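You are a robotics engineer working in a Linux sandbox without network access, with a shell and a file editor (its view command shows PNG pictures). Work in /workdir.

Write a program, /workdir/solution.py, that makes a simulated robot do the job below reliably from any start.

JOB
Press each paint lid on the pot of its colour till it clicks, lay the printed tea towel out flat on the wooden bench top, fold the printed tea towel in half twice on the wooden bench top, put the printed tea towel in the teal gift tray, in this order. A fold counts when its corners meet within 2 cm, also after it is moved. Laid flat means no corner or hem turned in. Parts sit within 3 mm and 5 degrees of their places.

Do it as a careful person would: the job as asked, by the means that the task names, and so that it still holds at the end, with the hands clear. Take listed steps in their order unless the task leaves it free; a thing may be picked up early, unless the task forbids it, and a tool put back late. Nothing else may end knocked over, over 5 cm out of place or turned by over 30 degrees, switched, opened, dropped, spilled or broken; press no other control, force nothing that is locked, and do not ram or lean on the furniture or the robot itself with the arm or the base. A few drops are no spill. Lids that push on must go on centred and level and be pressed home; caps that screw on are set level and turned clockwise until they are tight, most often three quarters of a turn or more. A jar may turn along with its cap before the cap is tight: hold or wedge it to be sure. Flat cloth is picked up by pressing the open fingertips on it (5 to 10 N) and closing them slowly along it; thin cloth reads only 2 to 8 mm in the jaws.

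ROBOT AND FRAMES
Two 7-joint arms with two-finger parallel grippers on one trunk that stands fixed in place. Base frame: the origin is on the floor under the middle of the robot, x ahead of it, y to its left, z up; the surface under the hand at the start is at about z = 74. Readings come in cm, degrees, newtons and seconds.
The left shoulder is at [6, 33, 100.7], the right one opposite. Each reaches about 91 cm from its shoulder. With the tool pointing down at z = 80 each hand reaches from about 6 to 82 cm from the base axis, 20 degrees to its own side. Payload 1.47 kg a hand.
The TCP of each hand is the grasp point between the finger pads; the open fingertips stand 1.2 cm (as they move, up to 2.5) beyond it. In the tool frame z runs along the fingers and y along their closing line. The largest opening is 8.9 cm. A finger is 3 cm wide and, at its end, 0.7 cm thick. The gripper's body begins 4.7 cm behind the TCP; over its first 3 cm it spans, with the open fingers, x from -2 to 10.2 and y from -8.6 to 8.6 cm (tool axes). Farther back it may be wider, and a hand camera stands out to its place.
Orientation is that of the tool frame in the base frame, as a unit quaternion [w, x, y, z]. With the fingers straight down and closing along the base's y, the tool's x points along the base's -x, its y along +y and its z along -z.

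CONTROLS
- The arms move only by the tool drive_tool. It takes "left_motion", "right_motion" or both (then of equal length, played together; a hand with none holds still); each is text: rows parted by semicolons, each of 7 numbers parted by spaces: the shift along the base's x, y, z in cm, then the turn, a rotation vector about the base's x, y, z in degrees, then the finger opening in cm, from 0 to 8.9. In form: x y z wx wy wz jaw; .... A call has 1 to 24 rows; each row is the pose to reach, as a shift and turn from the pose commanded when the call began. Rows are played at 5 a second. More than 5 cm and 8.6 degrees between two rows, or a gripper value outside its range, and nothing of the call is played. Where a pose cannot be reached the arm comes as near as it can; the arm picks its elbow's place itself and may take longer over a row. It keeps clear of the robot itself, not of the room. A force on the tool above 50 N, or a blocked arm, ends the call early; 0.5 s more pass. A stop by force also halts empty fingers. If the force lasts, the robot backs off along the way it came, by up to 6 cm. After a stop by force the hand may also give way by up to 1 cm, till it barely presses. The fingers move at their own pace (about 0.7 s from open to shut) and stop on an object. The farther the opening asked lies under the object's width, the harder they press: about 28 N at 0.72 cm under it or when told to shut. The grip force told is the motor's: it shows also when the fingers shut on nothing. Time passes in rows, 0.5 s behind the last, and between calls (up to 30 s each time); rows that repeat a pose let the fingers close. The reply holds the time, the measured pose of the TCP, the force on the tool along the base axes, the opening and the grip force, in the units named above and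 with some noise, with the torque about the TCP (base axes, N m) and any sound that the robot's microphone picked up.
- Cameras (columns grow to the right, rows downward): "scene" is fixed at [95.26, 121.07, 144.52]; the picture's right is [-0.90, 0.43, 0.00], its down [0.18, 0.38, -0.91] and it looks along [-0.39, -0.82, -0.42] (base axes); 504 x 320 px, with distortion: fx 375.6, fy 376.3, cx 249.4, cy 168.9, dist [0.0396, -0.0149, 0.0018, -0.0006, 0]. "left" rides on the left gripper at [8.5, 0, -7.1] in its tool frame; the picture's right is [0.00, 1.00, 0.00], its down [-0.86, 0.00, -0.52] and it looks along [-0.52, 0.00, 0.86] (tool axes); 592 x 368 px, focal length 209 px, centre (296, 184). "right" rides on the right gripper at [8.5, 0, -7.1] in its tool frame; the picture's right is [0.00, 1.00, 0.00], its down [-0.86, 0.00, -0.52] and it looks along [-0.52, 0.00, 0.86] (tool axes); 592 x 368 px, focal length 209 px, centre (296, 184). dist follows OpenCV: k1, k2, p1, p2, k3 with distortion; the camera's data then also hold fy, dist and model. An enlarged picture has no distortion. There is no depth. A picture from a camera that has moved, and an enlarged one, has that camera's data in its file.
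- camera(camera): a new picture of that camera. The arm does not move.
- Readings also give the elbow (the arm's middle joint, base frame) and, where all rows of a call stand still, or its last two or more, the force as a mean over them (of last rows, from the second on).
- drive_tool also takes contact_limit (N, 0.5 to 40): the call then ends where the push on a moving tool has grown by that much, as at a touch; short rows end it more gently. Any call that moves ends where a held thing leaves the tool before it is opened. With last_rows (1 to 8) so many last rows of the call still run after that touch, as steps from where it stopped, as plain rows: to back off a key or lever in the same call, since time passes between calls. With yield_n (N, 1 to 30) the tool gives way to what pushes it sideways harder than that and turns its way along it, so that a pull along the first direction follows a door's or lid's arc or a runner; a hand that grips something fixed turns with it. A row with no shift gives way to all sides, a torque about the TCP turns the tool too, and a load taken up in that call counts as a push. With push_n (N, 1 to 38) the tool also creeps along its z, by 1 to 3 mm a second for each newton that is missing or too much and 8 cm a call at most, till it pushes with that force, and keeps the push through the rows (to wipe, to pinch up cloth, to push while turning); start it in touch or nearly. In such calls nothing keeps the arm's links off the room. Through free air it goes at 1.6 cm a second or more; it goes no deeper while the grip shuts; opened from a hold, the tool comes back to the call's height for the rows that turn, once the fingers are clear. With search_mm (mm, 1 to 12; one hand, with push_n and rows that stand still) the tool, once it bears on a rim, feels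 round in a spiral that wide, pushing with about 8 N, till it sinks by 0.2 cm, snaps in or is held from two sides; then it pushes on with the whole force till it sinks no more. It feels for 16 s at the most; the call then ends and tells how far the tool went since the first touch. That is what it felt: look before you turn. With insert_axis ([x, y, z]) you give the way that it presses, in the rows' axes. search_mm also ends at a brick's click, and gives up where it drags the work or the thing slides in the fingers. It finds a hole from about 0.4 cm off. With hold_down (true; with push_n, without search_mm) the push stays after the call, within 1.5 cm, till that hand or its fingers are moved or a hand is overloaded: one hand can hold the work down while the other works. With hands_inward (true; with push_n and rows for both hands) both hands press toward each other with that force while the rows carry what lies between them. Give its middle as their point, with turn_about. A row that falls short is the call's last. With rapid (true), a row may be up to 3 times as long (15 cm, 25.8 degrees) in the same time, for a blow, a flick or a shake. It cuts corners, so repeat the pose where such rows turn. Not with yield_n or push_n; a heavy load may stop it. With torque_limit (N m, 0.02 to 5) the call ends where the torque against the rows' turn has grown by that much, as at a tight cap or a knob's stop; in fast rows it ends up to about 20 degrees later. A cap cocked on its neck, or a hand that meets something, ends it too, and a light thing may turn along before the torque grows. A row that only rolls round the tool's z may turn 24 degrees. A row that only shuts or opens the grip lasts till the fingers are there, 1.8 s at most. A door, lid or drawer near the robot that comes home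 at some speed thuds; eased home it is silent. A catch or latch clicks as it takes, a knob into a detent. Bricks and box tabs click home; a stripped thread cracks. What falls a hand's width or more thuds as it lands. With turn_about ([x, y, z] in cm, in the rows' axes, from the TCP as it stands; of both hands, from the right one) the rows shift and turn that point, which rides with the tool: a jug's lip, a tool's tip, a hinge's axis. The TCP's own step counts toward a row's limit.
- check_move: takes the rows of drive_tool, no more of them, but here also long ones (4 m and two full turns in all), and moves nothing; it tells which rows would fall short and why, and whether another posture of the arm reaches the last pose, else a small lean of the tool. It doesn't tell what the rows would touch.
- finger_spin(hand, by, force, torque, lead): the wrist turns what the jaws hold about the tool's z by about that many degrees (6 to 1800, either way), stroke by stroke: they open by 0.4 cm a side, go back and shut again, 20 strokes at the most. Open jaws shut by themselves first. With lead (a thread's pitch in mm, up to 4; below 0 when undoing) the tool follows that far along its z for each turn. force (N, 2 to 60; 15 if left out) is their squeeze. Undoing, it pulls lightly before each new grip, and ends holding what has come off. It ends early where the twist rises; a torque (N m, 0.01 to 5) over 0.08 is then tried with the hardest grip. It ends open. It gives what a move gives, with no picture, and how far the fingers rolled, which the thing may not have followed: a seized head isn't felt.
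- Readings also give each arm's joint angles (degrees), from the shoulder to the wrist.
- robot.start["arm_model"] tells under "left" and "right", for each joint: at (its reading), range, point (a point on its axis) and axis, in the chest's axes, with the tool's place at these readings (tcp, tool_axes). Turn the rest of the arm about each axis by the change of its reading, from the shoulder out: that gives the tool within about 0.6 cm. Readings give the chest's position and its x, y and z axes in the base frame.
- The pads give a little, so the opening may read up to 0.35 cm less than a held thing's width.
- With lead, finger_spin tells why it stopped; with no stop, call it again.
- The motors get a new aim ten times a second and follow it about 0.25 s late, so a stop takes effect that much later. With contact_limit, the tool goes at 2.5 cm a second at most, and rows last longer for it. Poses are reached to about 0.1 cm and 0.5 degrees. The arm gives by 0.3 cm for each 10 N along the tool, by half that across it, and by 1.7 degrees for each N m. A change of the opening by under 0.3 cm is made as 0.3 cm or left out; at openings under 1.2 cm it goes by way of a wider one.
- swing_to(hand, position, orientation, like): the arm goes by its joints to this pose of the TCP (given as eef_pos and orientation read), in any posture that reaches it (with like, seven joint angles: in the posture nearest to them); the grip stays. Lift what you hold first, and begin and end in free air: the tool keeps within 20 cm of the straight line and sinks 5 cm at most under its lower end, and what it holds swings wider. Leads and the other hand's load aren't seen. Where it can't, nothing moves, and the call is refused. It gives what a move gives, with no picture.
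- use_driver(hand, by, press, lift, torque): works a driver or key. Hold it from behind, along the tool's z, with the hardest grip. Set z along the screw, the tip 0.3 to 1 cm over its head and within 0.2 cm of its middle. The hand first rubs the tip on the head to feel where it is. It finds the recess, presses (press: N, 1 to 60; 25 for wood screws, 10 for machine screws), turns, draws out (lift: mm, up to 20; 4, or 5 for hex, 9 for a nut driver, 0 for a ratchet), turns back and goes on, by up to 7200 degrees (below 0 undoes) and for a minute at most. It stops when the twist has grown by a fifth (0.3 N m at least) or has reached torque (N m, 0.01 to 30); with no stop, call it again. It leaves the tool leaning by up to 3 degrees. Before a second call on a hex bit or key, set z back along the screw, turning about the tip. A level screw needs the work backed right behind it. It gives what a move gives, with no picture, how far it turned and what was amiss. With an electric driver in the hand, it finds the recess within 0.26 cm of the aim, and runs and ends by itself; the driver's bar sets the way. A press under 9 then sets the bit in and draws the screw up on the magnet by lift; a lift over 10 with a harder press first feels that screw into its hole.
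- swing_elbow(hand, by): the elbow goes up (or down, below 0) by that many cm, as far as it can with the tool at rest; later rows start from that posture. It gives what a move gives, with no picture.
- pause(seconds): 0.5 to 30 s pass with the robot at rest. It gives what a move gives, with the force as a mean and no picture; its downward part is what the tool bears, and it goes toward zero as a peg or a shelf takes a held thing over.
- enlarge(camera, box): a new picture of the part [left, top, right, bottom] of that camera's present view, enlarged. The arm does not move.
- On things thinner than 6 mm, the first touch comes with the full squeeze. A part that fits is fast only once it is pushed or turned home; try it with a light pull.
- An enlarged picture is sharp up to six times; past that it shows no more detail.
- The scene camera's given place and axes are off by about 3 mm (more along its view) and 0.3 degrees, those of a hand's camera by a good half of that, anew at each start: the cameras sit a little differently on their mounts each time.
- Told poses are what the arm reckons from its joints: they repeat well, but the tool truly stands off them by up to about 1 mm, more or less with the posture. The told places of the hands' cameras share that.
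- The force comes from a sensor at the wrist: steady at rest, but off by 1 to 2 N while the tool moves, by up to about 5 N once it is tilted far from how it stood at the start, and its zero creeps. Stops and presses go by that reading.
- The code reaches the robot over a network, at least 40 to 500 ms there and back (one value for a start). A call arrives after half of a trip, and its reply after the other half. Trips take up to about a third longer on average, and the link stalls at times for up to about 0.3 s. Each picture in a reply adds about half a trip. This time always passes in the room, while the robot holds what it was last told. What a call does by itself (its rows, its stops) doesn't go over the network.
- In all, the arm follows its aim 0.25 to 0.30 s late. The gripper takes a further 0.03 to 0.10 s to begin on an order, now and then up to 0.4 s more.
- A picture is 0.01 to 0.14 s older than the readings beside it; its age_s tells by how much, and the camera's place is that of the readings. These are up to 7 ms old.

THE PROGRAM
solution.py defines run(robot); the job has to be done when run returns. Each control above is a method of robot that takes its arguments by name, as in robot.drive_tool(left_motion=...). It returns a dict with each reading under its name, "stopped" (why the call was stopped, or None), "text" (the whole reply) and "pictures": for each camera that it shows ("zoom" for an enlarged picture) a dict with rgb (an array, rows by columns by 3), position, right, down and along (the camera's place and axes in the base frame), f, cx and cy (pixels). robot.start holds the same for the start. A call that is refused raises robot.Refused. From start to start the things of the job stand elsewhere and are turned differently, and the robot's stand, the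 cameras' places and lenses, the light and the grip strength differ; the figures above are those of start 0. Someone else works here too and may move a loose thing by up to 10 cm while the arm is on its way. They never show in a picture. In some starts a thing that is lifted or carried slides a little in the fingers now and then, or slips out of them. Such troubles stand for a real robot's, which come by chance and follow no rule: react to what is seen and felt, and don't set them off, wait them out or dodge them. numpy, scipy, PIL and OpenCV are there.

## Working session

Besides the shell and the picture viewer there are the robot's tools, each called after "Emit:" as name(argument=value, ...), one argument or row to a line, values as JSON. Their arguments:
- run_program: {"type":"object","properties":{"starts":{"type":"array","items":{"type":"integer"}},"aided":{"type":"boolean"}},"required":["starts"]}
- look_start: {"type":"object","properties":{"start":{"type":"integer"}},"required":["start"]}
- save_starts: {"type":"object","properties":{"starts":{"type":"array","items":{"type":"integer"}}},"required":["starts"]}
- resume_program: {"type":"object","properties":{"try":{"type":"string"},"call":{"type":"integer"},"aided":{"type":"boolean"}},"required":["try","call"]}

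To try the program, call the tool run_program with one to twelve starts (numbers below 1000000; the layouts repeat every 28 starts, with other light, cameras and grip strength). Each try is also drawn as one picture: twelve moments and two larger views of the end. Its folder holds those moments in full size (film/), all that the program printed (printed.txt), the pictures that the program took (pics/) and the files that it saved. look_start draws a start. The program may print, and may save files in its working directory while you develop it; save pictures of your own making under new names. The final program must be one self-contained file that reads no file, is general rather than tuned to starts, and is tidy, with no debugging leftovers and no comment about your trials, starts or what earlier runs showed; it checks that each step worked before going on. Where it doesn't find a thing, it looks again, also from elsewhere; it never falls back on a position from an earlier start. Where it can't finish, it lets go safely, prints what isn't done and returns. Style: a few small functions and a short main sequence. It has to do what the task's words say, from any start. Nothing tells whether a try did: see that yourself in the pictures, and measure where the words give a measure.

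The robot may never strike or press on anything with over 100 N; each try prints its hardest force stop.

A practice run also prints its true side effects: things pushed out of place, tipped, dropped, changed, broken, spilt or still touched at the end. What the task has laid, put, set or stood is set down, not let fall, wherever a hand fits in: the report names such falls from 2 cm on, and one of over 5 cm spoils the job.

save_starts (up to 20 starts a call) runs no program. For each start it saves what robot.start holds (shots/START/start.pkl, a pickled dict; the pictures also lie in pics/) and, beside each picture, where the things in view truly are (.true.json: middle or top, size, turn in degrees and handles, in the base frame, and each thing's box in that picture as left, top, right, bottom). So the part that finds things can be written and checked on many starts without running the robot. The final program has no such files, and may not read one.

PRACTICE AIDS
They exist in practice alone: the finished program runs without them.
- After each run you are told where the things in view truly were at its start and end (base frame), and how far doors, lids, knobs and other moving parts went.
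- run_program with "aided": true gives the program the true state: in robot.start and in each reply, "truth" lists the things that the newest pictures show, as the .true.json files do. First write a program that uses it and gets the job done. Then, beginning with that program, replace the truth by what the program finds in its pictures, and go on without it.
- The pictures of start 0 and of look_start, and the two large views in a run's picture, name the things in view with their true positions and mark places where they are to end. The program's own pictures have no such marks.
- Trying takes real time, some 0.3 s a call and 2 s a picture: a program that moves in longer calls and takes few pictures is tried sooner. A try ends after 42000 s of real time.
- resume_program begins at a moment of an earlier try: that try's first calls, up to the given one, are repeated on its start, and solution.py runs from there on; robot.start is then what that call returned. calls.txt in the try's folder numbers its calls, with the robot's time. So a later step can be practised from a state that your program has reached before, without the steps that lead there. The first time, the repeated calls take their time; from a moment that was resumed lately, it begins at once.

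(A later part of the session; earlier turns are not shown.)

```bash
cd /workdir; sed -n 300,700p src/cloth.py
```

```text
            return 0
        tip = scene.farthest(start - end)
        inward = unit(scene.points()[norm(scene.points() - tip) < 8].mean(0) - tip)
        seen = [c for c in scene.corners() if norm(c.xy - tip) < 4]
        log("TIP", depth, norm(tip - end), [(np.round(c.xy, 1).tolist(), round(c.flaw, 2)) for c in scene.corners(1)], bot.width("right"), DIST(bot.pose("right")), DIST(vec(*tip, TOP)))
        if norm(tip - end) < 42:
            return 0
        if take_corner(bot, bench, "left", seen[0] if seen else Corner(tip - right_of(inward) * INSET, inward, right_of(inward), 1), depth, 240):
            return norm(tip - end)
    return 0


def take_diagonal(bot, bench, scene):
    """Returns a span that the hands can spread to."""
    scene, end = (scene, scene.points().mean(0) + (-4, 4)) if len(grip_spots(bench, scene, "right")) else fetch(bot, bench)
    for _ in range(4):
        start, end = trail(bot, bench, scene, end)
        length = take_tip(bot, bench, start, end)
        if length:
            return min(length - 2.5, 44)
        carry(bot, bench.post | over("right", end - (10, 0), 6), jaw={"left": OPEN})
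        drop_end(bot, "right")
        scene = bench.overview()
    raise Setback("no two opposite corners found")


def lay_diagonal(bot, bench, span):
    """Laid down by its diagonal the towel shows its other corners. The right hand lets go."""
    near = vec(max(bench.edge + 6, 29), bench.lane + 20 - span / 2)
    carry(bot, abreast(near + (20, 0), 39, span, CROSSWISE), abreast(near + (36, 0), 37, span, CROSSWISE))
    carry(bot, *(abreast(near + (x, 0), z, span, CROSSWISE) for x, z in ((20, 20), (6, 7), (0, 4.5))), step=4)
    bot.play({"right": [[0, 0, rise, 0, 0, 0, 3.5] for rise in (0, 3, 7)]})


def find_ear(bot, bench):
    """The corner next to the one in the left hand, if it lies open."""
    hold = bot.pose("left")[:2]
    carry(bot, over("right", hold + (24, -19), 24, 90), jaw=OPEN)
    scene = bench.see("right", hold + (28, -12), 22)
    points = scene.points()
    ear = points[np.argmax(points @ toward(25) - 3 * (norm(points - hold) - SHORT).clip(0))]
    short = unit(hold - ear)
    log("EARS", ear, norm(hold - ear), [(np.round(c.xy, 1).tolist(), round(c.flaw, 2), round(heading(c.short) - heading(short))) for c in scene.corners(1)], DIST(bot.pose("left")), DIST(vec(*ear, TOP)))
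    seen = [c for c in scene.corners() if norm(c.xy - ear) < 6 and c.short @ short > 0.6]
    if norm(ear - hold) > 23 - 2 * bool(seen):
        return seen[0] if seen else Corner(ear, -right_of(short), short, 1)


def take_ear(bot, bench, span):
    """The right hand changes from the diagonal to the short edge."""
    for again in (False, True):
        if again:
            take_anywhere(bot, bench, bench.see("right"), "right", bot.pose("left")[:2])
        lay_diagonal(bot, bench, max(apart(bot), span - 3) if again else span)
        for depth in BITES:
            ear = find_ear(bot, bench)
            if not ear:
                break
            if take_corner(bot, bench, "right", ear, depth, 160):
                return
    raise Setback("the fingers did not get the corner")


def pull_taut(bot, bench, yaws, limit):
    """Returns the span at which the held edge is taut, and how it twists the left hand."""
    middle, span = vec(bench.edge + 14, bench.lane + 2), np.clip(apart(bot), 23, 26)
    carry(bot, abreast(middle, 27, span, yaws))
    slack, twist = bot.force("left")[1], bot.state["left_ft_torque"][2]
    while span < limit and slack - bot.force("left")[1] < 4:
        span += 2.5 if span < 27 else 1.2
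        carry(bot, abreast(middle, 27, span, yaws))
    log("NOTE U%.1f/%.1f/%.2f" % (span, slack - bot.force("left")[1], bot.state["left_ft_torque"][2] - twist))
    return min(span, limit, SHORT - 2 * INSET), bot.state["left_ft_torque"][2] - twist


class Hold:
    """The way both hands hold an edge of the towel, and where they have to be for any other place of it."""

    def __init__(self, edge, ends, deeper=0.0):
        self.edge, self.ends, self.depth = edge, ends, edge.pile.depth + deeper
        self.length = norm(ends[0] - ends[1])
        self.bites = self.bites_for(ends.mean(0), way_of(ends), -1)
        self.opening = self.depth + edge.pile.gap

    def bites_for(self, middle, across, side):
        """Side is 1 or -1 for an edge that lies facing to the right or left of its way, and 0 for one that the towel hangs from."""
        out, turn = side * right_of(across), nearest_turn(heading(across), self.edge.way) - 90
        return {h: Bite(middle - out * self.depth + SIDE[h] * across * (self.length / 2 - inset), out, yaw + turn)
                for h, inset, yaw in zip(HANDS, self.edge.insets, self.edge.yaws)}

    def poses(self, middle, across, side, height):
        return {h: reachable(h, pose(bite.xy, TOP + height, bite.yaw), 62.2) for h, bite in self.bites_for(middle, across, side).items()}

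    def lifted(self, back, height, flat=1):
        across = way_of(self.ends)
        return self.poses(self.ends.mean(0) + right_of(across) * back, across, -flat, height)

    def possible(self, bench):
        return (way_of(self.ends) @ toward(self.edge.way) > 0.85 and 15.5 < norm(self.bites["left"].xy - self.bites["right"].xy) < SHORT
                and all(bench.has_room(bite, self.opening) and 22.5 < norm(bite.xy - SHOULDER[h][:2]) < 77 for h, bite in self.bites.items()))


def close_on(bot, bench, hold):
    """Returns whether all layers came up with the fingers."""
    pile, far = hold.edge.pile, np.argmax(hold.ends[:, 0])
    stroke(bot, hold.bites, (*np.arange(hold.opening, 1.3, -0.5), 0), pile.thickness, 0, pile.force, (5.5, 3, 1.5), pile is FOURFOLD)
    log("SHUT", *map(bot.width, HANDS), TW())
    with contextlib.suppress(Setback):
        if pile is SINGLE:
            carry(bot, above(hold.bites, 2.8), step=1.5)
        elif pile is DOUBLE:
            carry(bot, hold.lifted(0, 2.5), hold.lifted(7, 6.5, 0.4), step=2)
            if bench.see(HANDS[far], hold.ends[far], 12).cover(hold.ends[far] - 2 * X, 4) > 0.06:
                return False
        else:
            carry(bot, hold.lifted(0, 2.5), hold.lifted(0, 6.5), step=2)
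            if not 0.29 < bot.width("left") < 0.85:
                return False
        return min(map(bot.width, HANDS)) > 0.15
    return False


def take_edge(bot, bench, scene, edge):
    """Lifts all layers of the edge by its two ends."""
    hold = Hold(edge, scene.ends(scene.axis(toward(edge.way))))
    for deeper in (0, 0.4, 0.8):
        carry(bot, above({h: bite._replace(xy=bite.xy + (hold.depth - 1.2) * bite.out) for h, bite in hold.bites.items()}, 10), jaw=OPEN)
        hold = Hold(edge, bench.ends_below(hold.ends, -1, edge.pile.level), deeper)
        log("ENDS", round(edge.pile.thickness / 0.11), deeper, *hold.ends, TW())
        if not hold.possible(bench):
            raise Setback("the edge is out of shape")
        held = close_on(bot, bench, hold)
        log("HELD", held, *[bot.width(h) for h in HANDS], *[bot.pose(h)[:3] for h in HANDS], TW())
        if held:
            return hold
        carry(bot, hold.lifted(-0.3, 2), hold.lifted(-0.5, 0.3 + edge.pile.thickness), step=1.5)
        release(bot, {h: bite.out for h, bite in hold.bites.items()}, LET_FALL)
    raise Setback("the fingers did not get the whole edge")


def set_down(bot, goal, out):
    carry(bot, *({h: p + vec(*(-back * out), rise, 0, 0, 0) for h, p in goal.items()} for back, rise in ((2, 3), (0, 1.2), (0, 0.4), (0, 0))), step=2.5)


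def comb_out(bot, bench, yaws, span):
    """Hangs the towel in front of the bench, draws it up over the edge and lays it down at full length."""
    length, tail = LONG - HEM, vec(max(bench.edge + 4, 27), bench.lane + max(0, 31 - span) / 2)
    too_far = norm(tail + (LONG, span / 2) - SHOULDER["left"][:2]) - 80
    tail[1] += np.clip(too_far, 0, 2)
    way = toward(np.clip(1.5 * (too_far - 4), 0, 4.5))
    grip = span, yaws, -right_of(way)
    front, end = tail - way * (tail[0] - bench.edge + 5), tail + way * length
    carry(bot, abreast(front + (15, 2), 30, span - 1, {h: (bot.pose(h)[3] + yaws[h]) / 2 for h in HANDS}), abreast(front, LONG + 2, *grip))
    carry(bot, *(abreast(xy, z, *grip) for xy, z in ((front, LONG - 10), (front + 31 * way, 7), (end - 6 * way, 4))), step=3.8)
    set_down(bot, {h: p - vec(*(2.7 * way), 0, 0, 0, 0) for h, p in abreast(end + 2.7 * way, 0.85, *grip).items()}, way)
    release(bot, dict.fromkeys(HANDS, way), PAT_DOWN)
    log("COMBED", tail, TW())


def loose_edge(bench, scene):
    """A short edge that the hands can take, with an end that the print shows to be a corner."""
    for edge in LOOSE_EDGES if scene.area() > 0.62 * LONG * SHORT else ():
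        across = scene.axis(toward(edge.way))
        ends = scene.ends(across)
        known = any(norm(c.xy - end) < 3 and abs(c.short @ across) > 0.8 for c in scene.corners(0.6) for end in ends)
        if known and Hold(edge, ends).possible(bench):
            return edge


def spread(bot, bench, scene, edge):
    """Combs the towel out by this loose edge, or else by a short edge that is first found in the heap."""
    if edge:
        take_edge(bot, bench, scene, edge)
        yaws = dict(zip(HANDS, edge.yaws))
        comb_out(bot, bench, yaws, pull_taut(bot, bench, yaws, SHORT - sum(edge.insets))[0])
    else:
        take_ear(bot, bench, take_diagonal(bot, bench, scene))
        span, twist = pull_taut(bot, bench, CROSSWISE, SHORT - 2)
        comb_out(bot, bench, FACING | {"left": 90 if twist < 0 and span > 25 else 270}, span)


def flatten(bot, bench):
    """Returns the view of the flat towel, if it comes to that."""
    passes = 0
    for turn in range(25):
        scene = bench.overview()
        edge = passes < 3 and loose_edge(bench, scene)
        log("VIEW_flat", turn, scene.lies_flat(), edge and edge.way, scene.cloth.sum() * 0.04 / 1680, TW(), [(np.round(c.xy, 1).tolist(), round(c.flaw, 2)) for c in scene.corners(1)])
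        if passes and scene.lies_flat() and Hold(NEAR_EDGE, scene.ends(scene.axis(Y))).possible(bench):
            return scene
        LATE(bot)
        if bot.time_left() < 0:
            break
        passes = passes + 1 if edge else 0
        try:
            spread(bot, bench, scene, edge)
        except Setback as trouble:
            log("SETBACK", trouble, [f.name for f in _tb.extract_tb(trouble.__traceback__)][1:])
            let_go(bot, bench)
            passes *= 3


def turn_over(bot, bench, scene, edge, low, high, arc):
    """Lifts the edge toward the opposite one, whose middle is first drawn within these bounds. Returns the hold and the ends of the lower half."""
    ends = scene.ends(scene.axis(toward(edge.way)), 1)
    across, hold = way_of(ends), take_edge(bot, bench, scene, edge)
    ends += ends.mean(0).clip(low, high) - ends.mean(0)
    carry(bot, *(hold.poses(ends.mean(0) - right_of(across) * back, across, side, height) for back, height, side in arc), step=2.8)
    ends = bench.ends_below(ends, 1, edge.pile.level, 8.5)
    log("TAILS", *ends, norm(ends[0] - ends[1]) - hold.length, TW())
    if abs(norm(ends[0] - ends[1]) - hold.length) > 3:
        raise Setback("the lower half is out of shape")
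    return hold, ends


def lay_on(bot, bench, hold, ends, goal):
    """Sets the ends of the held edge down at the goal, which moves along with the ends of the lower half if they slide ahead."""
    for last in (False, False, True):
        across, slid = way_of(goal), np.zeros(2)
        set_down(bot, hold.poses(goal.mean(0), across, 1, 0.9), right_of(across))
        with contextlib.suppress(Setback):
            slid = ((bench.ends_below(ends, 1, SINGLE.level, 6) - ends) @ right_of(across)).clip(0, 2.5)
        log("SLID", slid, TW())
        if last or max(slid) < 0.7:
            return goal.mean(0), across
        ends, goal = (points + np.outer(slid, right_of(across)) for points in (ends, goal))


def fold_along(bot, bench, scene):
    """Turns the near half over onto the far one."""
    arc = (29, 26, 0), (22, 20.5, 0), (14, 13, 0)
    hold, ends = turn_over(bot, bench, scene, NEAR_EDGE, None, (max(bench.edge + 28, 55), bench.tray[1] - 40), arc)
    across = way_of(ends)
    goal = ends + np.outer((-0.2, 0.5), right_of(across)) - 0.5 * across
    carry(bot, hold.poses(goal.mean(0) - 6 * right_of(across), way_of(goal), 1, 7), step=2.8)
    middle, across = lay_on(bot, bench, hold, ends, goal)
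    log("DOWN", *[bot.pose(h)[:3] for h in HANDS], TW())
    release(bot, dict.fromkeys(HANDS, right_of(across)), PAT_DOWN)
    carry(bot, hold.poses(middle, across, 1, 10))
    log("CORNERS 0", *ends, TW())
    return bench.close_view(middle - X * LONG / 4)


def fold_across(bot, bench, scene):
    """Turns the left half over onto the right one, corners on corners, and smooths its edge outward."""
    arc = (25, 13, 0), (16, 12, 0), (10, 9, 0.4), (6, 7, 0.7)
    hold, ends = turn_over(bot, bench, scene, LEFT_EDGE, (0, min(-14, bench.tray[1] - 38)), None, arc)
    across = way_of(ends)
    out = right_of(across)
    middle = ends[0] + (0.25 - hold.length / 2) * across + 0.4 * out
    set_down(bot, hold.poses(middle, across, 1, 0.9), out)
    log("DOWN", *[bot.pose(h)[:3] for h in HANDS], TW())
    release(bot, dict.fromkeys(HANDS, out), LET_FALL)
    log("LOOSE", TW())
    stroke(bot, hold.bites_for(middle - 2.8 * out, across, 1), np.arange(1.3, 6, 0.5), -0.12, 0.55, 3.5, (4, 1.5))
    bot.play({h: [[0, 0, rise, 0, 0, 0, 6.2] for rise in (1, 3)] for h in HANDS})
    carry(bot, hold.poses(middle, across, 1, 6), hold.poses(middle, across, 1, 10))
    return bench.close_view(middle + Y * SHORT / 4)


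def put_in_tray(bot, bench, scene):
    """Lifts the folded towel by its last fold and draws it into the tray over the far wall."""
    hold, across = take_edge(bot, bench, scene, LAST_FOLD), bench.tray_way
    start, angle, far = hold.ends.mean(0), heading(way_of(hold.ends)), right_of(across)
    along = (scene.points() - scene.ends(scene.axis(X)).mean(0)) @ toward(angle)
    middle = bench.tray - (np.percentile(along, (1, 99)).mean() + 0.4) * across
    way = (0, 0, 11), (0, 0.05, 17), (0.1, 0.3, 21), (0.5, 0.7, 22), (1, 1, 22)
    carry(bot, *(hold.poses(start + (middle + 11.5 * far - start) * gone, toward(angle + (heading(across) - angle) * turned), -1, height)
                 for gone, turned, height in way), step=3.5)
    log("HUNG", bot.width("left"), bot.width("right"), bot.force("left"), bot.force("right"), TW())
    descent = (11.5, 17.5), (6, 16), (1.5, 12.5), (-2.3, 8), (-5.3, 5.5)
    carry(bot, *(hold.poses(middle + ahead * far, across, -1, height) for ahead, height in descent), step=2)
    set_down(bot, hold.poses(middle - 9.6 * far, across, -1, 1.1), -far)
    release(bot, dict.fromkeys(HANDS, -far), LEAVE)
    carry(bot, *(hold.poses(middle - 9.6 * far, across, -1, height) for height in (5, 10)))
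    return bench.tray_view()


def corner_below(bot, bench, hand, guess, ways, level, yaw):
    """The outline's corner as it is seen from straight above."""
    carry(bot, over(hand, guess + 7 * toward(yaw), 8, yaw), jaw=OPEN)
    corner = bench.see(hand, guess, 7, level + 0.4, 0.01).corner(*ways, guess)
    log("OUTLINE", corner, *ways, TW())
    return corner


def pile_heights(bot, hand, spots, level, yaw):
    """The heights at which the shut fingertips rest on these spots, up to the first one that lacks a layer.

    The arm gives outward as it presses, which is made up for."""
    now, heights = pose(spots[0], TOP + level + 3.5, yaw), []
    carry(bot, {hand: raised(now, 2)}, jaw=0)
    carry(bot, {hand: now})
    for xy in spots:
        pressed = pose(xy - 0.2 * unit(xy - SHOULDER[hand][:2]), TOP + level - 0.05, yaw)
        hop = (now, 3.5), (now, 3.5), (xy, 3.5), (xy, 1.6), (xy, 0.7)
        path = *(pose(place, TOP + level + z, yaw) for place, z in hop[0 if heights else 3:]), pressed, pressed
        stopped, now = bot.play({hand: [[*motion(now, p), 0] for p in path]})["stopped"], pressed
        if stopped:
            raise Setback(stopped)
        heights.append(bot.pose(hand)[2] - TOP - level)
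        if heights[-1] < max(heights[:2]) - HALF_LAYER:
            break
    bot.play({hand: [[0, 0, rise, 0, 0, 0, 0] for rise in (2, 5.5)]})
    return heights


def inner_edge(bot, bench, hand, start, out, level, yaw):
    """How far short of the outline the shortest layer ends, and how high the pile is where its hems lie on one another."""
    insets = [inset for inset in PROBES if bench.free(start + (FINGER - inset) * out, 1.9)]
    if len(insets) < 3:
        raise Setback("the corners lie against a wall")
    heights = pile_heights(bot, hand, start + np.outer(FINGER - vec(*insets), out), level, yaw)
    log("PROBES", out, np.round(heights, 3).tolist(), TW())
    full = max(heights[:2])
    profile = [*zip(heights, insets), (full - 2 * HALF_LAYER, insets[-1] - 0.4)]
    low = next(i for i, (height, _) in enumerate(profile) if height < full - HALF_LAYER)
    return np.interp(full - HALF_LAYER, *zip(profile[low], profile[low - 1])) if low else insets[0], max(heights)


def corner_gap(bot, bench, hand, scene, hem, level):
    """How far apart the four corners lie: the outline shows the outermost ones, and the pile gets thinner where the innermost one ends."""
    ways = np.array([right_of(hem), hem])
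    yaws = [nearest_turn(heading(way) + 90, 135, 180) for way in ways]
    corner, gaps, rims = corner_below(bot, bench, hand, scene.corner(*ways), ways, level, yaws[0]), np.zeros(2), np.zeros(2)
    for i in range(2):
        gaps[i], rims[i] = inner_edge(bot, bench, hand, corner - 1.8 * ways[1 - i], ways[i], level, yaws[i])
        if norm(gaps) > tolerance(bot):
            return norm(gaps)
    excess = rims.mean() - pile_heights(bot, hand, [scene.points().mean(0)], level, yaws[1])[0]
    moved = ways @ (corner_below(bot, bench, hand, corner, ways, level, yaws[1]) - corner)
    log("GAUGE", gaps, excess, moved, norm(gaps + (moved - 0.3).clip(0)), TW())
    return max(norm(gaps + (moved - 0.3).clip(0)), 0 if 0.05 < excess < 0.16 else 3)


def tolerance(bot):
    """The gap between the corners that is let pass: wider as the time for another go runs out."""
    return np.interp(bot.time_left(), (0, 2500, 4000, 9000), (50, 3.2, 2.4, 1.95))


def checked(bot, gap):
    if gap > tolerance(bot):
        raise Setback("the corners lie about %.1f cm apart" % gap)
    return gap


def neat(bot, scene, layers):
    """Passes the view on if the pile shows its share of the towel's area and of its print."""
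    log("NEAT", layers, len(scene.hearts), scene.area())
    if len(scene.hearts) < 16 // layers or not 0.93 < scene.area() * layers / (LONG * SHORT) < 1.17:
        checked(bot, 4)
    return scene


def let_go(bot, bench):
    """Lays down in the lane whatever the hands still hold, and lifts them clear."""
    for h in HANDS:
        bot.relax(h)
    holding = [h for h in HANDS if bot.jaw[h] == 0 and bot.width(h) > 0.08]
    if holding and max(bot.pose(h)[2] for h in holding) > TOP + 8:
        middle = np.mean([bot.pose(h)[:2] for h in HANDS], 0)
        spread = {h: (bot.pose(h)[:2] - middle) * min(1, 45 / apart(bot)) for h in HANDS}
        bot.follow({h: [reachable(h, pose(vec(bench.edge + ahead, bench.lane + 3) + spread[h], TOP + height, bot.pose(h)[3]))
                        for ahead, height in ((16, 42), (36, 25), (36, 5))] for h in HANDS})
    bot.fingers(HANDS, 4)
    for h in sorted(HANDS, key=lambda h: -bot.pose(h)[0]):
        clear = raised(bot.pose(h), max(0, TOP + 14 - bot.pose(h)[2]))
        bot.go(h, *(reachable(h, clear + vec(0, SIDE[h] * aside, 0, 0, 0, 0)) for aside in (0, 10)))


def fold_and_pack(bot, bench, scene):
    """Returns how far apart the corners lay on the bench or lie in the tray, whichever is more."""
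    scene = neat(bot, fold_along(bot, bench, scene), 2)
    scene = neat(bot, fold_across(bot, bench, scene), 4)
    log("JUDGE", TW())
    gap = checked(bot, corner_gap(bot, bench, "right", scene, scene.axis(X), 0))
    log("JUDGED", TW())
    scene = neat(bot, put_in_tray(bot, bench, scene), 4)
    if not bench.holds(scene):
        checked(bot, 10)
    return max(gap, checked(bot, corner_gap(bot, bench, "left", scene, scene.axis(Y), TRAY_FLOOR)))


def pack_towel(bot, bench):
    """Begins anew with the flat towel till the corners meet in the tray. Returns how far apart they lie, if it came to that."""
    while bot.time_left() > 0 and (scene := flatten(bot, bench)):
        try:
            return fold_and_pack(bot, bench, scene)
        except Setback as trouble:
            log("SETBACK", trouble, [f.name for f in _tb.extract_tb(trouble.__traceback__)][1:], TW())
            print("Folding anew:", trouble)
            let_go(bot, bench)
```

```bash
cd /workdir; cat src/dev.py src/devcloth.py src/e30.py
```

```text
import os as _os, time as _time, json as _json, traceback as _tb
try:
    START = int(_os.getcwd().split("start")[-1].split("_")[0])
except ValueError:
    START = -1
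TRUTH = {}
CAP = [3400]


def log(*a):
    a = [np.round(x, 2).tolist() if isinstance(x, (np.ndarray, float, np.floating)) else x for x in a]
    if START < 0:
        print(*a)
        return
    with open("log.txt", "a") as f:
        print(*a, file=f)


class Spy:
    """Logs every call."""
    def __init__(self, robot):
        self._r = robot
        self.start = robot.start
        self.n = 0
        self.k = 0
        self.t0 = _time.time()
        TRUTH.update({t["name"]: t for t in robot.start.get("truth", [])})
        self.Refused = robot.Refused

    def __getattr__(self, name):
        f = getattr(self._r, name)

        def call(**kw):
            if _time.time() - self.t0 > CAP[0]:
                raise TimeoutError("cap")
            try:
                rep = f(**kw)
            except Exception as e:
                log("EXC", name, kw, repr(e))
                raise
            self.n += 1
            TRUTH.update({t["name"]: t for t in rep.get("truth", [])})
            head = "#%d [%.0f]" % (self.n, _time.time() - self.t0)
            if name in ("camera", "enlarge"):
                tw = {t["name"]: t for t in rep.get("truth", [])}.get("printed tea towel", {})
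                log(head, "PIC", self.k, *kw.values(), tw.get("own_corners", ""), tw.get("lies_open", ""), tw.get("top_z", ""))
                if "truth" in rep:
                    _json.dump(rep["truth"], open("truth%03d.json" % self.k, "w"))
                self.k += 1
            elif "time_s" in rep:
                b = Bot.__new__(Bot); b.state = rep
                hs = [h for h in HANDS if h + "_motion" in kw or kw.get("hand") == h]
                known = ("eef_pos", "orientation", "wrist_force", "ft_torque", "width", "finger_force", "joint angles", "elbow", "mean force", "joints allow")
                extra = [l for l in rep["text"].split("\n") if not l.startswith(("chest", "time_s", "stopped")) and not any(k in l.split(":")[0] for k in known)]
                log(head, "t=%.1f" % rep["time_s"], "" if name == "drive_tool" else name,
                    *["%s n=%d %s F%s w%.2f j7=%d |" % (h[0], kw.get(h + "_motion", "").count(";") + 1, np.round(b.pose(h), 2).tolist(), b.force(h).tolist(), b.width(h), rep[h + "_joint angles"][6]) for h in hs],
                    {k: v for k, v in kw.items() if "motion" not in k} or "", (rep["stopped"] or "")[:160], extra or "")
            return rep
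        return call


def resumed(robot, folder):
    """A bot for a resumed try, with the white balance of that try's first pictures."""
    pics = {}
    for h in HANDS:
        p = _json.load(open("/workdir/runs/%s/pics/000_%s.json" % (folder, h)))
        pics[h] = {k: np.array(v, float) if k in ("position", "right", "down", "along") else v for k, v in p.items()}
        pics[h]["rgb"] = cv2.imread("/workdir/runs/%s/pics/000_%s.png" % (folder, h))[:, :, ::-1].copy()
    spy = Spy(robot)
    spy.start = dict(robot.start, pictures=pics)
    return Bot(spy)


V = {"beyond1": (-0.4, 0.4), "beyond2": 0.5, "along2": 0.35, "aside1": 0.5}


def TW():
    t = TRUTH.get("printed tea towel", {})
    if "own_corners" not in t:
        return ""
    c = np.array(t["own_corners"])
    return "TW " + " ".join("(%.1f %.1f %.1f)" % (p[0], p[1], p[2] - 74) for p in c) + " xy %.1f xyz %.1f open %s top %.1f" % (
        norm((c[:, None] - c)[..., :2]).max(), norm(c[:, None] - c).max(), t.get("lies_open"), t["top_z"] - 74)


def DIST(p):
    return norm(np.array(TRUTH.get("printed tea towel", {}).get("own_corners", [[0, 0, 0]])) - p[:3]).round(1)


def zoom(bot, hands, tag):
    for h in hands:
        bot.look(h, (166, 130, 426, 292))
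    log("Z_" + tag, *[bot.width(h) for h in hands])


def GOOD_ENOUGH(turn):
    return turn >= 3 and TRUTH.get("printed tea towel", {}).get("lies_open", 0) >= 0.93


def LATE(bot):
    if _time.time() - getattr(bot.robot, "t0", 1e18) > CAP[0] - 1100:
        raise TimeoutError("late")


def GROSS():
    c = np.array(TRUTH.get("printed tea towel", {}).get("own_corners", np.zeros((4, 3))))[:, :2]
    c = c[np.argsort(-c[:, 1])]
    if max(norm(c[0] - c[1]), norm(c[2] - c[3])) > 3.5:
        raise Setback("gross fold 1")


def GROSS2():
    c = np.array(TRUTH.get("printed tea towel", {}).get("own_corners", np.zeros((4, 3))))[:, :2]
    if norm(c[:, None] - c).max() > 3.2:
        raise Setback("gross fold 2")


_checked = checked
tolerance = lambda bot: 3.0


def checked(bot, gap):
    log("CHECKED", gap, TW())
    return _checked(bot, gap)


def main(robot):
    CAP[0] = 6300
    bot = Bot(Spy(robot))
    bench = Bench(bot)
    log("BENCH", bench.edge, bench.lane, TRUTH["wooden bench top"]["top"][0] - 40)
    log("LIDS", shut_pots(bot, bench), bot.lids_clicked, _time.time() - bot.robot.t0)
    for attempt in range(8):
        log("FINAL", pack_towel(bot, bench), TW())


def run(robot):
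    try:
        main(robot)
    except Exception:
        log(_tb.format_exc())
```

```bash
cd /workdir; ls runs | tail -15; grep -n "" runs/056_start669/log.txt | grep -E "black|SETBACK|SET |SEATED|FISHED" | head -60 | cut -c1-330
```

```text
055_start610
055_start611
055_start613
056_start645
056_start646
056_start648
056_start650
056_start651
056_start653
056_start655
056_start657
056_start659
056_start662
056_start663
056_start669
25:SET [-0.01, -0.03, 0.02, 0.23, 0.11, 0.11]
26:SEATED True [-0.01, -0.03, 0.02, 0.23, 0.11, 0.11]
45:SETBACK yellow the fingers did not get the lid
67:SET [0.05, 0.01, 0.05, 0.0, 0.11, -0.11]
68:SEATED True [0.05, 0.01, 0.05, 0.0, 0.11, -0.11]
97:SET [0.05, 0.05, 0.44, 0.0, -0.12, -0.34]
99:SEATED True [-0.5, 0.15, -0.06, 0.69, 0.92, 0.0]
123:RIMFIT orange [67.89, -38.89, 78.45, 0.0, 0.0] 0.6899999976158142 black
131:SET [-0.0, 0.0, 0.01, 0.0, 0.0, -0.34]
132:SEATED True [-0.0, 0.0, 0.01, 0.0, 0.0, -0.34]
165:SET [0.0, -0.0, 0.02, 0.0, 0.0, 0.0]
166:SEATED True [0.0, -0.0, 0.02, 0.0, 0.0, 0.0]
182:LIDFIT black [40.79, -46.7, 75.57, -0.44, 21.91] 0.8299999833106995 {'name': 'black paint lid', 'centre': [40.8, -46.7, 75.3], 'size': [4.1, 4.1, 1.2], 'yaw': 82.0, 'tilt': 22, 'foot_top_z': [73.9, 76.7]}
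191:RIMFIT black [67.63, -44.3, 78.41, 0.0, 0.0] 0.75 black
192:INHAND black [-0.16, -0.03, 0.4, -8.81, -1.33] 0.8700000047683716 {'name': 'black paint lid', 'centre': [68.0, -44.3, 85.3], 'size': [4.1, 4.1, 1.2], 'yaw': 169.0, 'tilt': 22, 'foot_top_z': [83.9, 86.8]}
199:SET [0.05, -0.05, 0.31, 0.0, -0.35, -0.34]
200:SEATED True [0.05, -0.05, 0.31, 0.0, -0.35, -0.34]
209:LIDFIT black [67.7, -44.29, 78.76, -9.88, -0.36] 0.5799999833106995 {'name': 'black paint lid', 'centre': [67.4, -44.3, 78.1], 'size': [4.1, 4.1, 1.2], 'yaw': 172.0, 'tilt': 0, 'foot_top_z': [77.5, 78.7]}
231:LIDFIT black [51.24, 1.73, 73.75, 0.72, -1.09] 0.7599999904632568 {'name': 'black paint lid', 'centre': [51.6, 1.8, 74.6], 'size': [4.1, 4.1, 1.2], 'yaw': 101.0, 'tilt': 180, 'foot_top_z': [74.0, 75.2]}
240:RIMFIT black [67.43, -44.35, 78.42, 0.0, 0.0] 0.7400000095367432 black
241:INHAND black [-0.21, 0.11, 0.33, -9.31, 1.19] 0.7099999785423279 {'name': 'black paint lid', 'centre': [67.9, -44.3, 85.8], 'size': [4.1, 4.1, 1.2], 'yaw': 100.0, 'tilt': 180, 'foot_top_z': [85.2, 86.4]}
242:SETBACK black the lid sits askew in the fingers
249:LIDFIT black [51.57, 1.56, 73.96, 5.54, 2.79] 0.7300000190734863 {'name': 'black paint lid', 'centre': [51.6, 1.8, 74.6], 'size': [4.1, 4.1, 1.2], 'yaw': 101.0, 'tilt': 180, 'foot_top_z': [74.0, 75.2]}
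258:RIMFIT black [67.42, -44.34, 78.4, 0.0, 0.0] 0.7599999904632568 black
259:INHAND black [-0.36, 0.02, 0.15, -16.79, -9.28] 0.5299999713897705 {'name': 'black paint lid', 'centre': [67.5, -44.2, 85.9], 'size': [4.1, 4.1, 1.2], 'yaw': 99.0, 'tilt': 180, 'foot_top_z': [85.3, 86.5]}
260:SETBACK black the lid sits askew in the fingers
267:LIDFIT black [51.18, 1.89, 74.09, -5.2, -7.31] 0.7099999785423279 {'name': 'black paint lid', 'centre': [51.2, 1.7, 74.6], 'size': [4.1, 4.1, 1.2], 'yaw': 101.0, 'tilt': 180, 'foot_top_z': [74.0, 75.2]}
276:RIMFIT black [67.44, -44.36, 78.41, 0.0, 0.0] 0.7900000214576721 black
277:INHAND black [-0.29, 0.04, 0.14, -16.84, -9.36] 0.5400000214576721 {'name': 'black paint lid', 'centre': [67.3, -44.4, 85.8], 'size': [4.1, 4.1, 1.2], 'yaw': 100.0, 'tilt': 180, 'foot_top_z': [85.2, 86.4]}
278:SETBACK black the lid sits askew in the fingers
285:LIDFIT black [50.91, 1.52, 73.58, 0.7, -2.21] 0.7599999904632568 {'name': 'black paint lid', 'centre': [51.3, 1.8, 74.6], 'size': [4.1, 4.1, 1.2], 'yaw': 101.0, 'tilt': 180, 'foot_top_z': [74.0, 75.2]}
289:SETBACK black the fingers did not get the lid
301:LIDFIT black [51.0, 2.01, 73.84, -0.27, -2.64] 0.7599999904632568 {'name': 'black paint lid', 'centre': [51.3, 1.8, 74.6], 'size': [4.1, 4.1, 1.2], 'yaw': 101.0, 'tilt': 180, 'foot_top_z': [74.0, 75.2]}
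310:RIMFIT black [67.45, -44.35, 78.43, 0.0, 0.0] 0.8199999928474426 black
311:INHAND black [-0.15, 0.11, 0.32, -13.09, -0.58] 0.6700000166893005 {'name': 'black paint lid', 'centre': [67.6, -44.1, 85.8], 'size': [4.1, 4.1, 1.2], 'yaw': 101.0, 'tilt': 179, 'foot_top_z': [85.2, 86.4]}
312:SETBACK black the lid sits askew in the fingers
319:LIDFIT black [51.24, 1.73, 73.83, 0.77, -1.33] 0.7699999809265137 {'name': 'black paint lid', 'centre': [51.6, 1.8, 74.6], 'size': [4.1, 4.1, 1.2], 'yaw': 102.0, 'tilt': 180, 'foot_top_z': [74.0, 75.2]}
328:RIMFIT black [67.43, -44.33, 78.37, 0.0, 0.0] 0.7900000214576721 black
329:INHAND black [-0.13, 0.11, 0.32, -12.25, 0.9] 0.6899999976158142 {'name': 'black paint lid', 'centre': [67.7, -44.3, 85.8], 'size': [4.1, 4.1, 1.2], 'yaw': 100.0, 'tilt': 179, 'foot_top_z': [85.1, 86.4]}
330:SETBACK black the lid sits askew in the fingers
337:LIDFIT black [51.24, 1.82, 73.76, 0.57, -2.4] 0.7699999809265137 {'name': 'black paint lid', 'centre': [51.5, 1.9, 74.6], 'size': [4.1, 4.1, 1.2], 'yaw': 102.0, 'tilt': 180, 'foot_top_z': [74.0, 75.2]}
346:RIMFIT black [67.4, -44.35, 78.37, 0.0, 0.0] 0.7799999713897705 black
347:INHAND black [-0.17, 0.1, 0.29, -11.35, 0.95] 0.699999988079071 {'name': 'black paint lid', 'centre': [67.7, -44.4, 85.8], 'size': [4.1, 4.1, 1.2], 'yaw': 100.0, 'tilt': 180, 'foot_top_z': [85.2, 86.4]}
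348:SETBACK black the lid sits askew in the fingers
355:LIDFIT black [51.52, 1.49, 73.71, -3.26, 0.45] 0.7400000095367432 {'name': 'black paint lid', 'centre': [51.6, 1.9, 74.6], 'size': [4.1, 4.1, 1.2], 'yaw': 102.0, 'tilt': 180, 'foot_top_z': [74.0, 75.2]}
364:RIMFIT black [67.41, -44.32, 78.36, 0.0, 0.0] 0.7900000214576721 black
365:INHAND black [-0.26, 0.02, 0.19, -16.68, -9.66] 0.550000011920929 {'name': 'black paint lid', 'centre': [67.3, -44.2, 85.8], 'size': [4.1, 4.1, 1.2], 'yaw': 100.0, 'tilt': 180, 'foot_top_z': [85.1, 86.4]}
366:SETBACK black the lid sits askew in the fingers
373:LIDFIT black [51.25, 2.03, 74.01, -6.48, -6.16] 0.7200000286102295 {'name': 'black paint lid', 'centre': [51.3, 1.8, 74.6], 'size': [4.1, 4.1, 1.2], 'yaw': 101.0, 'tilt': 180, 'foot_top_z': [74.0, 75.2]}
382:RIMFIT black [67.43, -44.32, 78.38, 0.0, 0.0] 0.7799999713897705 black
383:INHAND black [-0.31, 0.11, 0.21, -11.74, -4.57] 0.5299999713897705 {'name': 'black paint lid', 'centre': [67.5, -44.2, 85.7], 'size': [4.1, 4.1, 1.2], 'yaw': 101.0, 'tilt': 180, 'foot_top_z': [85.1, 86.4]}
384:SETBACK black the lid sits askew in the fingers
391:LIDFIT black [51.15, 1.38, 73.63, -0.19, 0.27] 0.7699999809265137 {'name': 'black paint lid', 'centre': [51.4, 1.7, 74.6], 'size': [4.1, 4.1, 1.2], 'yaw': 102.0, 'tilt': 180, 'foot_top_z': [74.0, 75.2]}
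395:SETBACK black the fingers did not get the lid
401:LIDFIT black [51.14, 1.83, 73.73, -0.14, -1.56] 0.7699999809265137 {'name': 'black paint lid', 'centre': [51.4, 1.7, 74.6], 'size': [4.1, 4.1, 1.2], 'yaw': 102.0, 'tilt': 180, 'foot_top_z': [74.0, 75.2]}
410:RIMFIT black [67.41, -44.28, 78.36, 0.0, 0.0] 0.800000011920929 black
411:INHAND black [-0.13, 0.17, 0.28, -9.85, 0.67] 0.7200000286102295 {'name': 'black paint lid', 'centre': [67.9, -44.7, 85.8], 'size': [4.1, 4.1, 1.2], 'yaw': 100.0, 'tilt': 180, 'foot_top_z': [85.2, 86.4]}
412:SETBACK black the lid sits askew in the fingers
417:LIDS {'black'} 5 589.94
1042:SETBACK the corners lie about 3.3 cm apart ['fold_and_pack', 'checked', 'checked'] TW (59.8 -16.9 1.2) (61.8 -14.2 0.1) (61.0 -14.5 1.4) (59.6 -17.4 0.8) xy 3.9 xyz 3.9 open 0.27 top 2.9
```

Emit:
save_starts(
  starts=[669],
)

```text
shots/669: start.pkl, pics/000_scene.true.json, pics/000_right.true.json, pics/000_left.true.json
```

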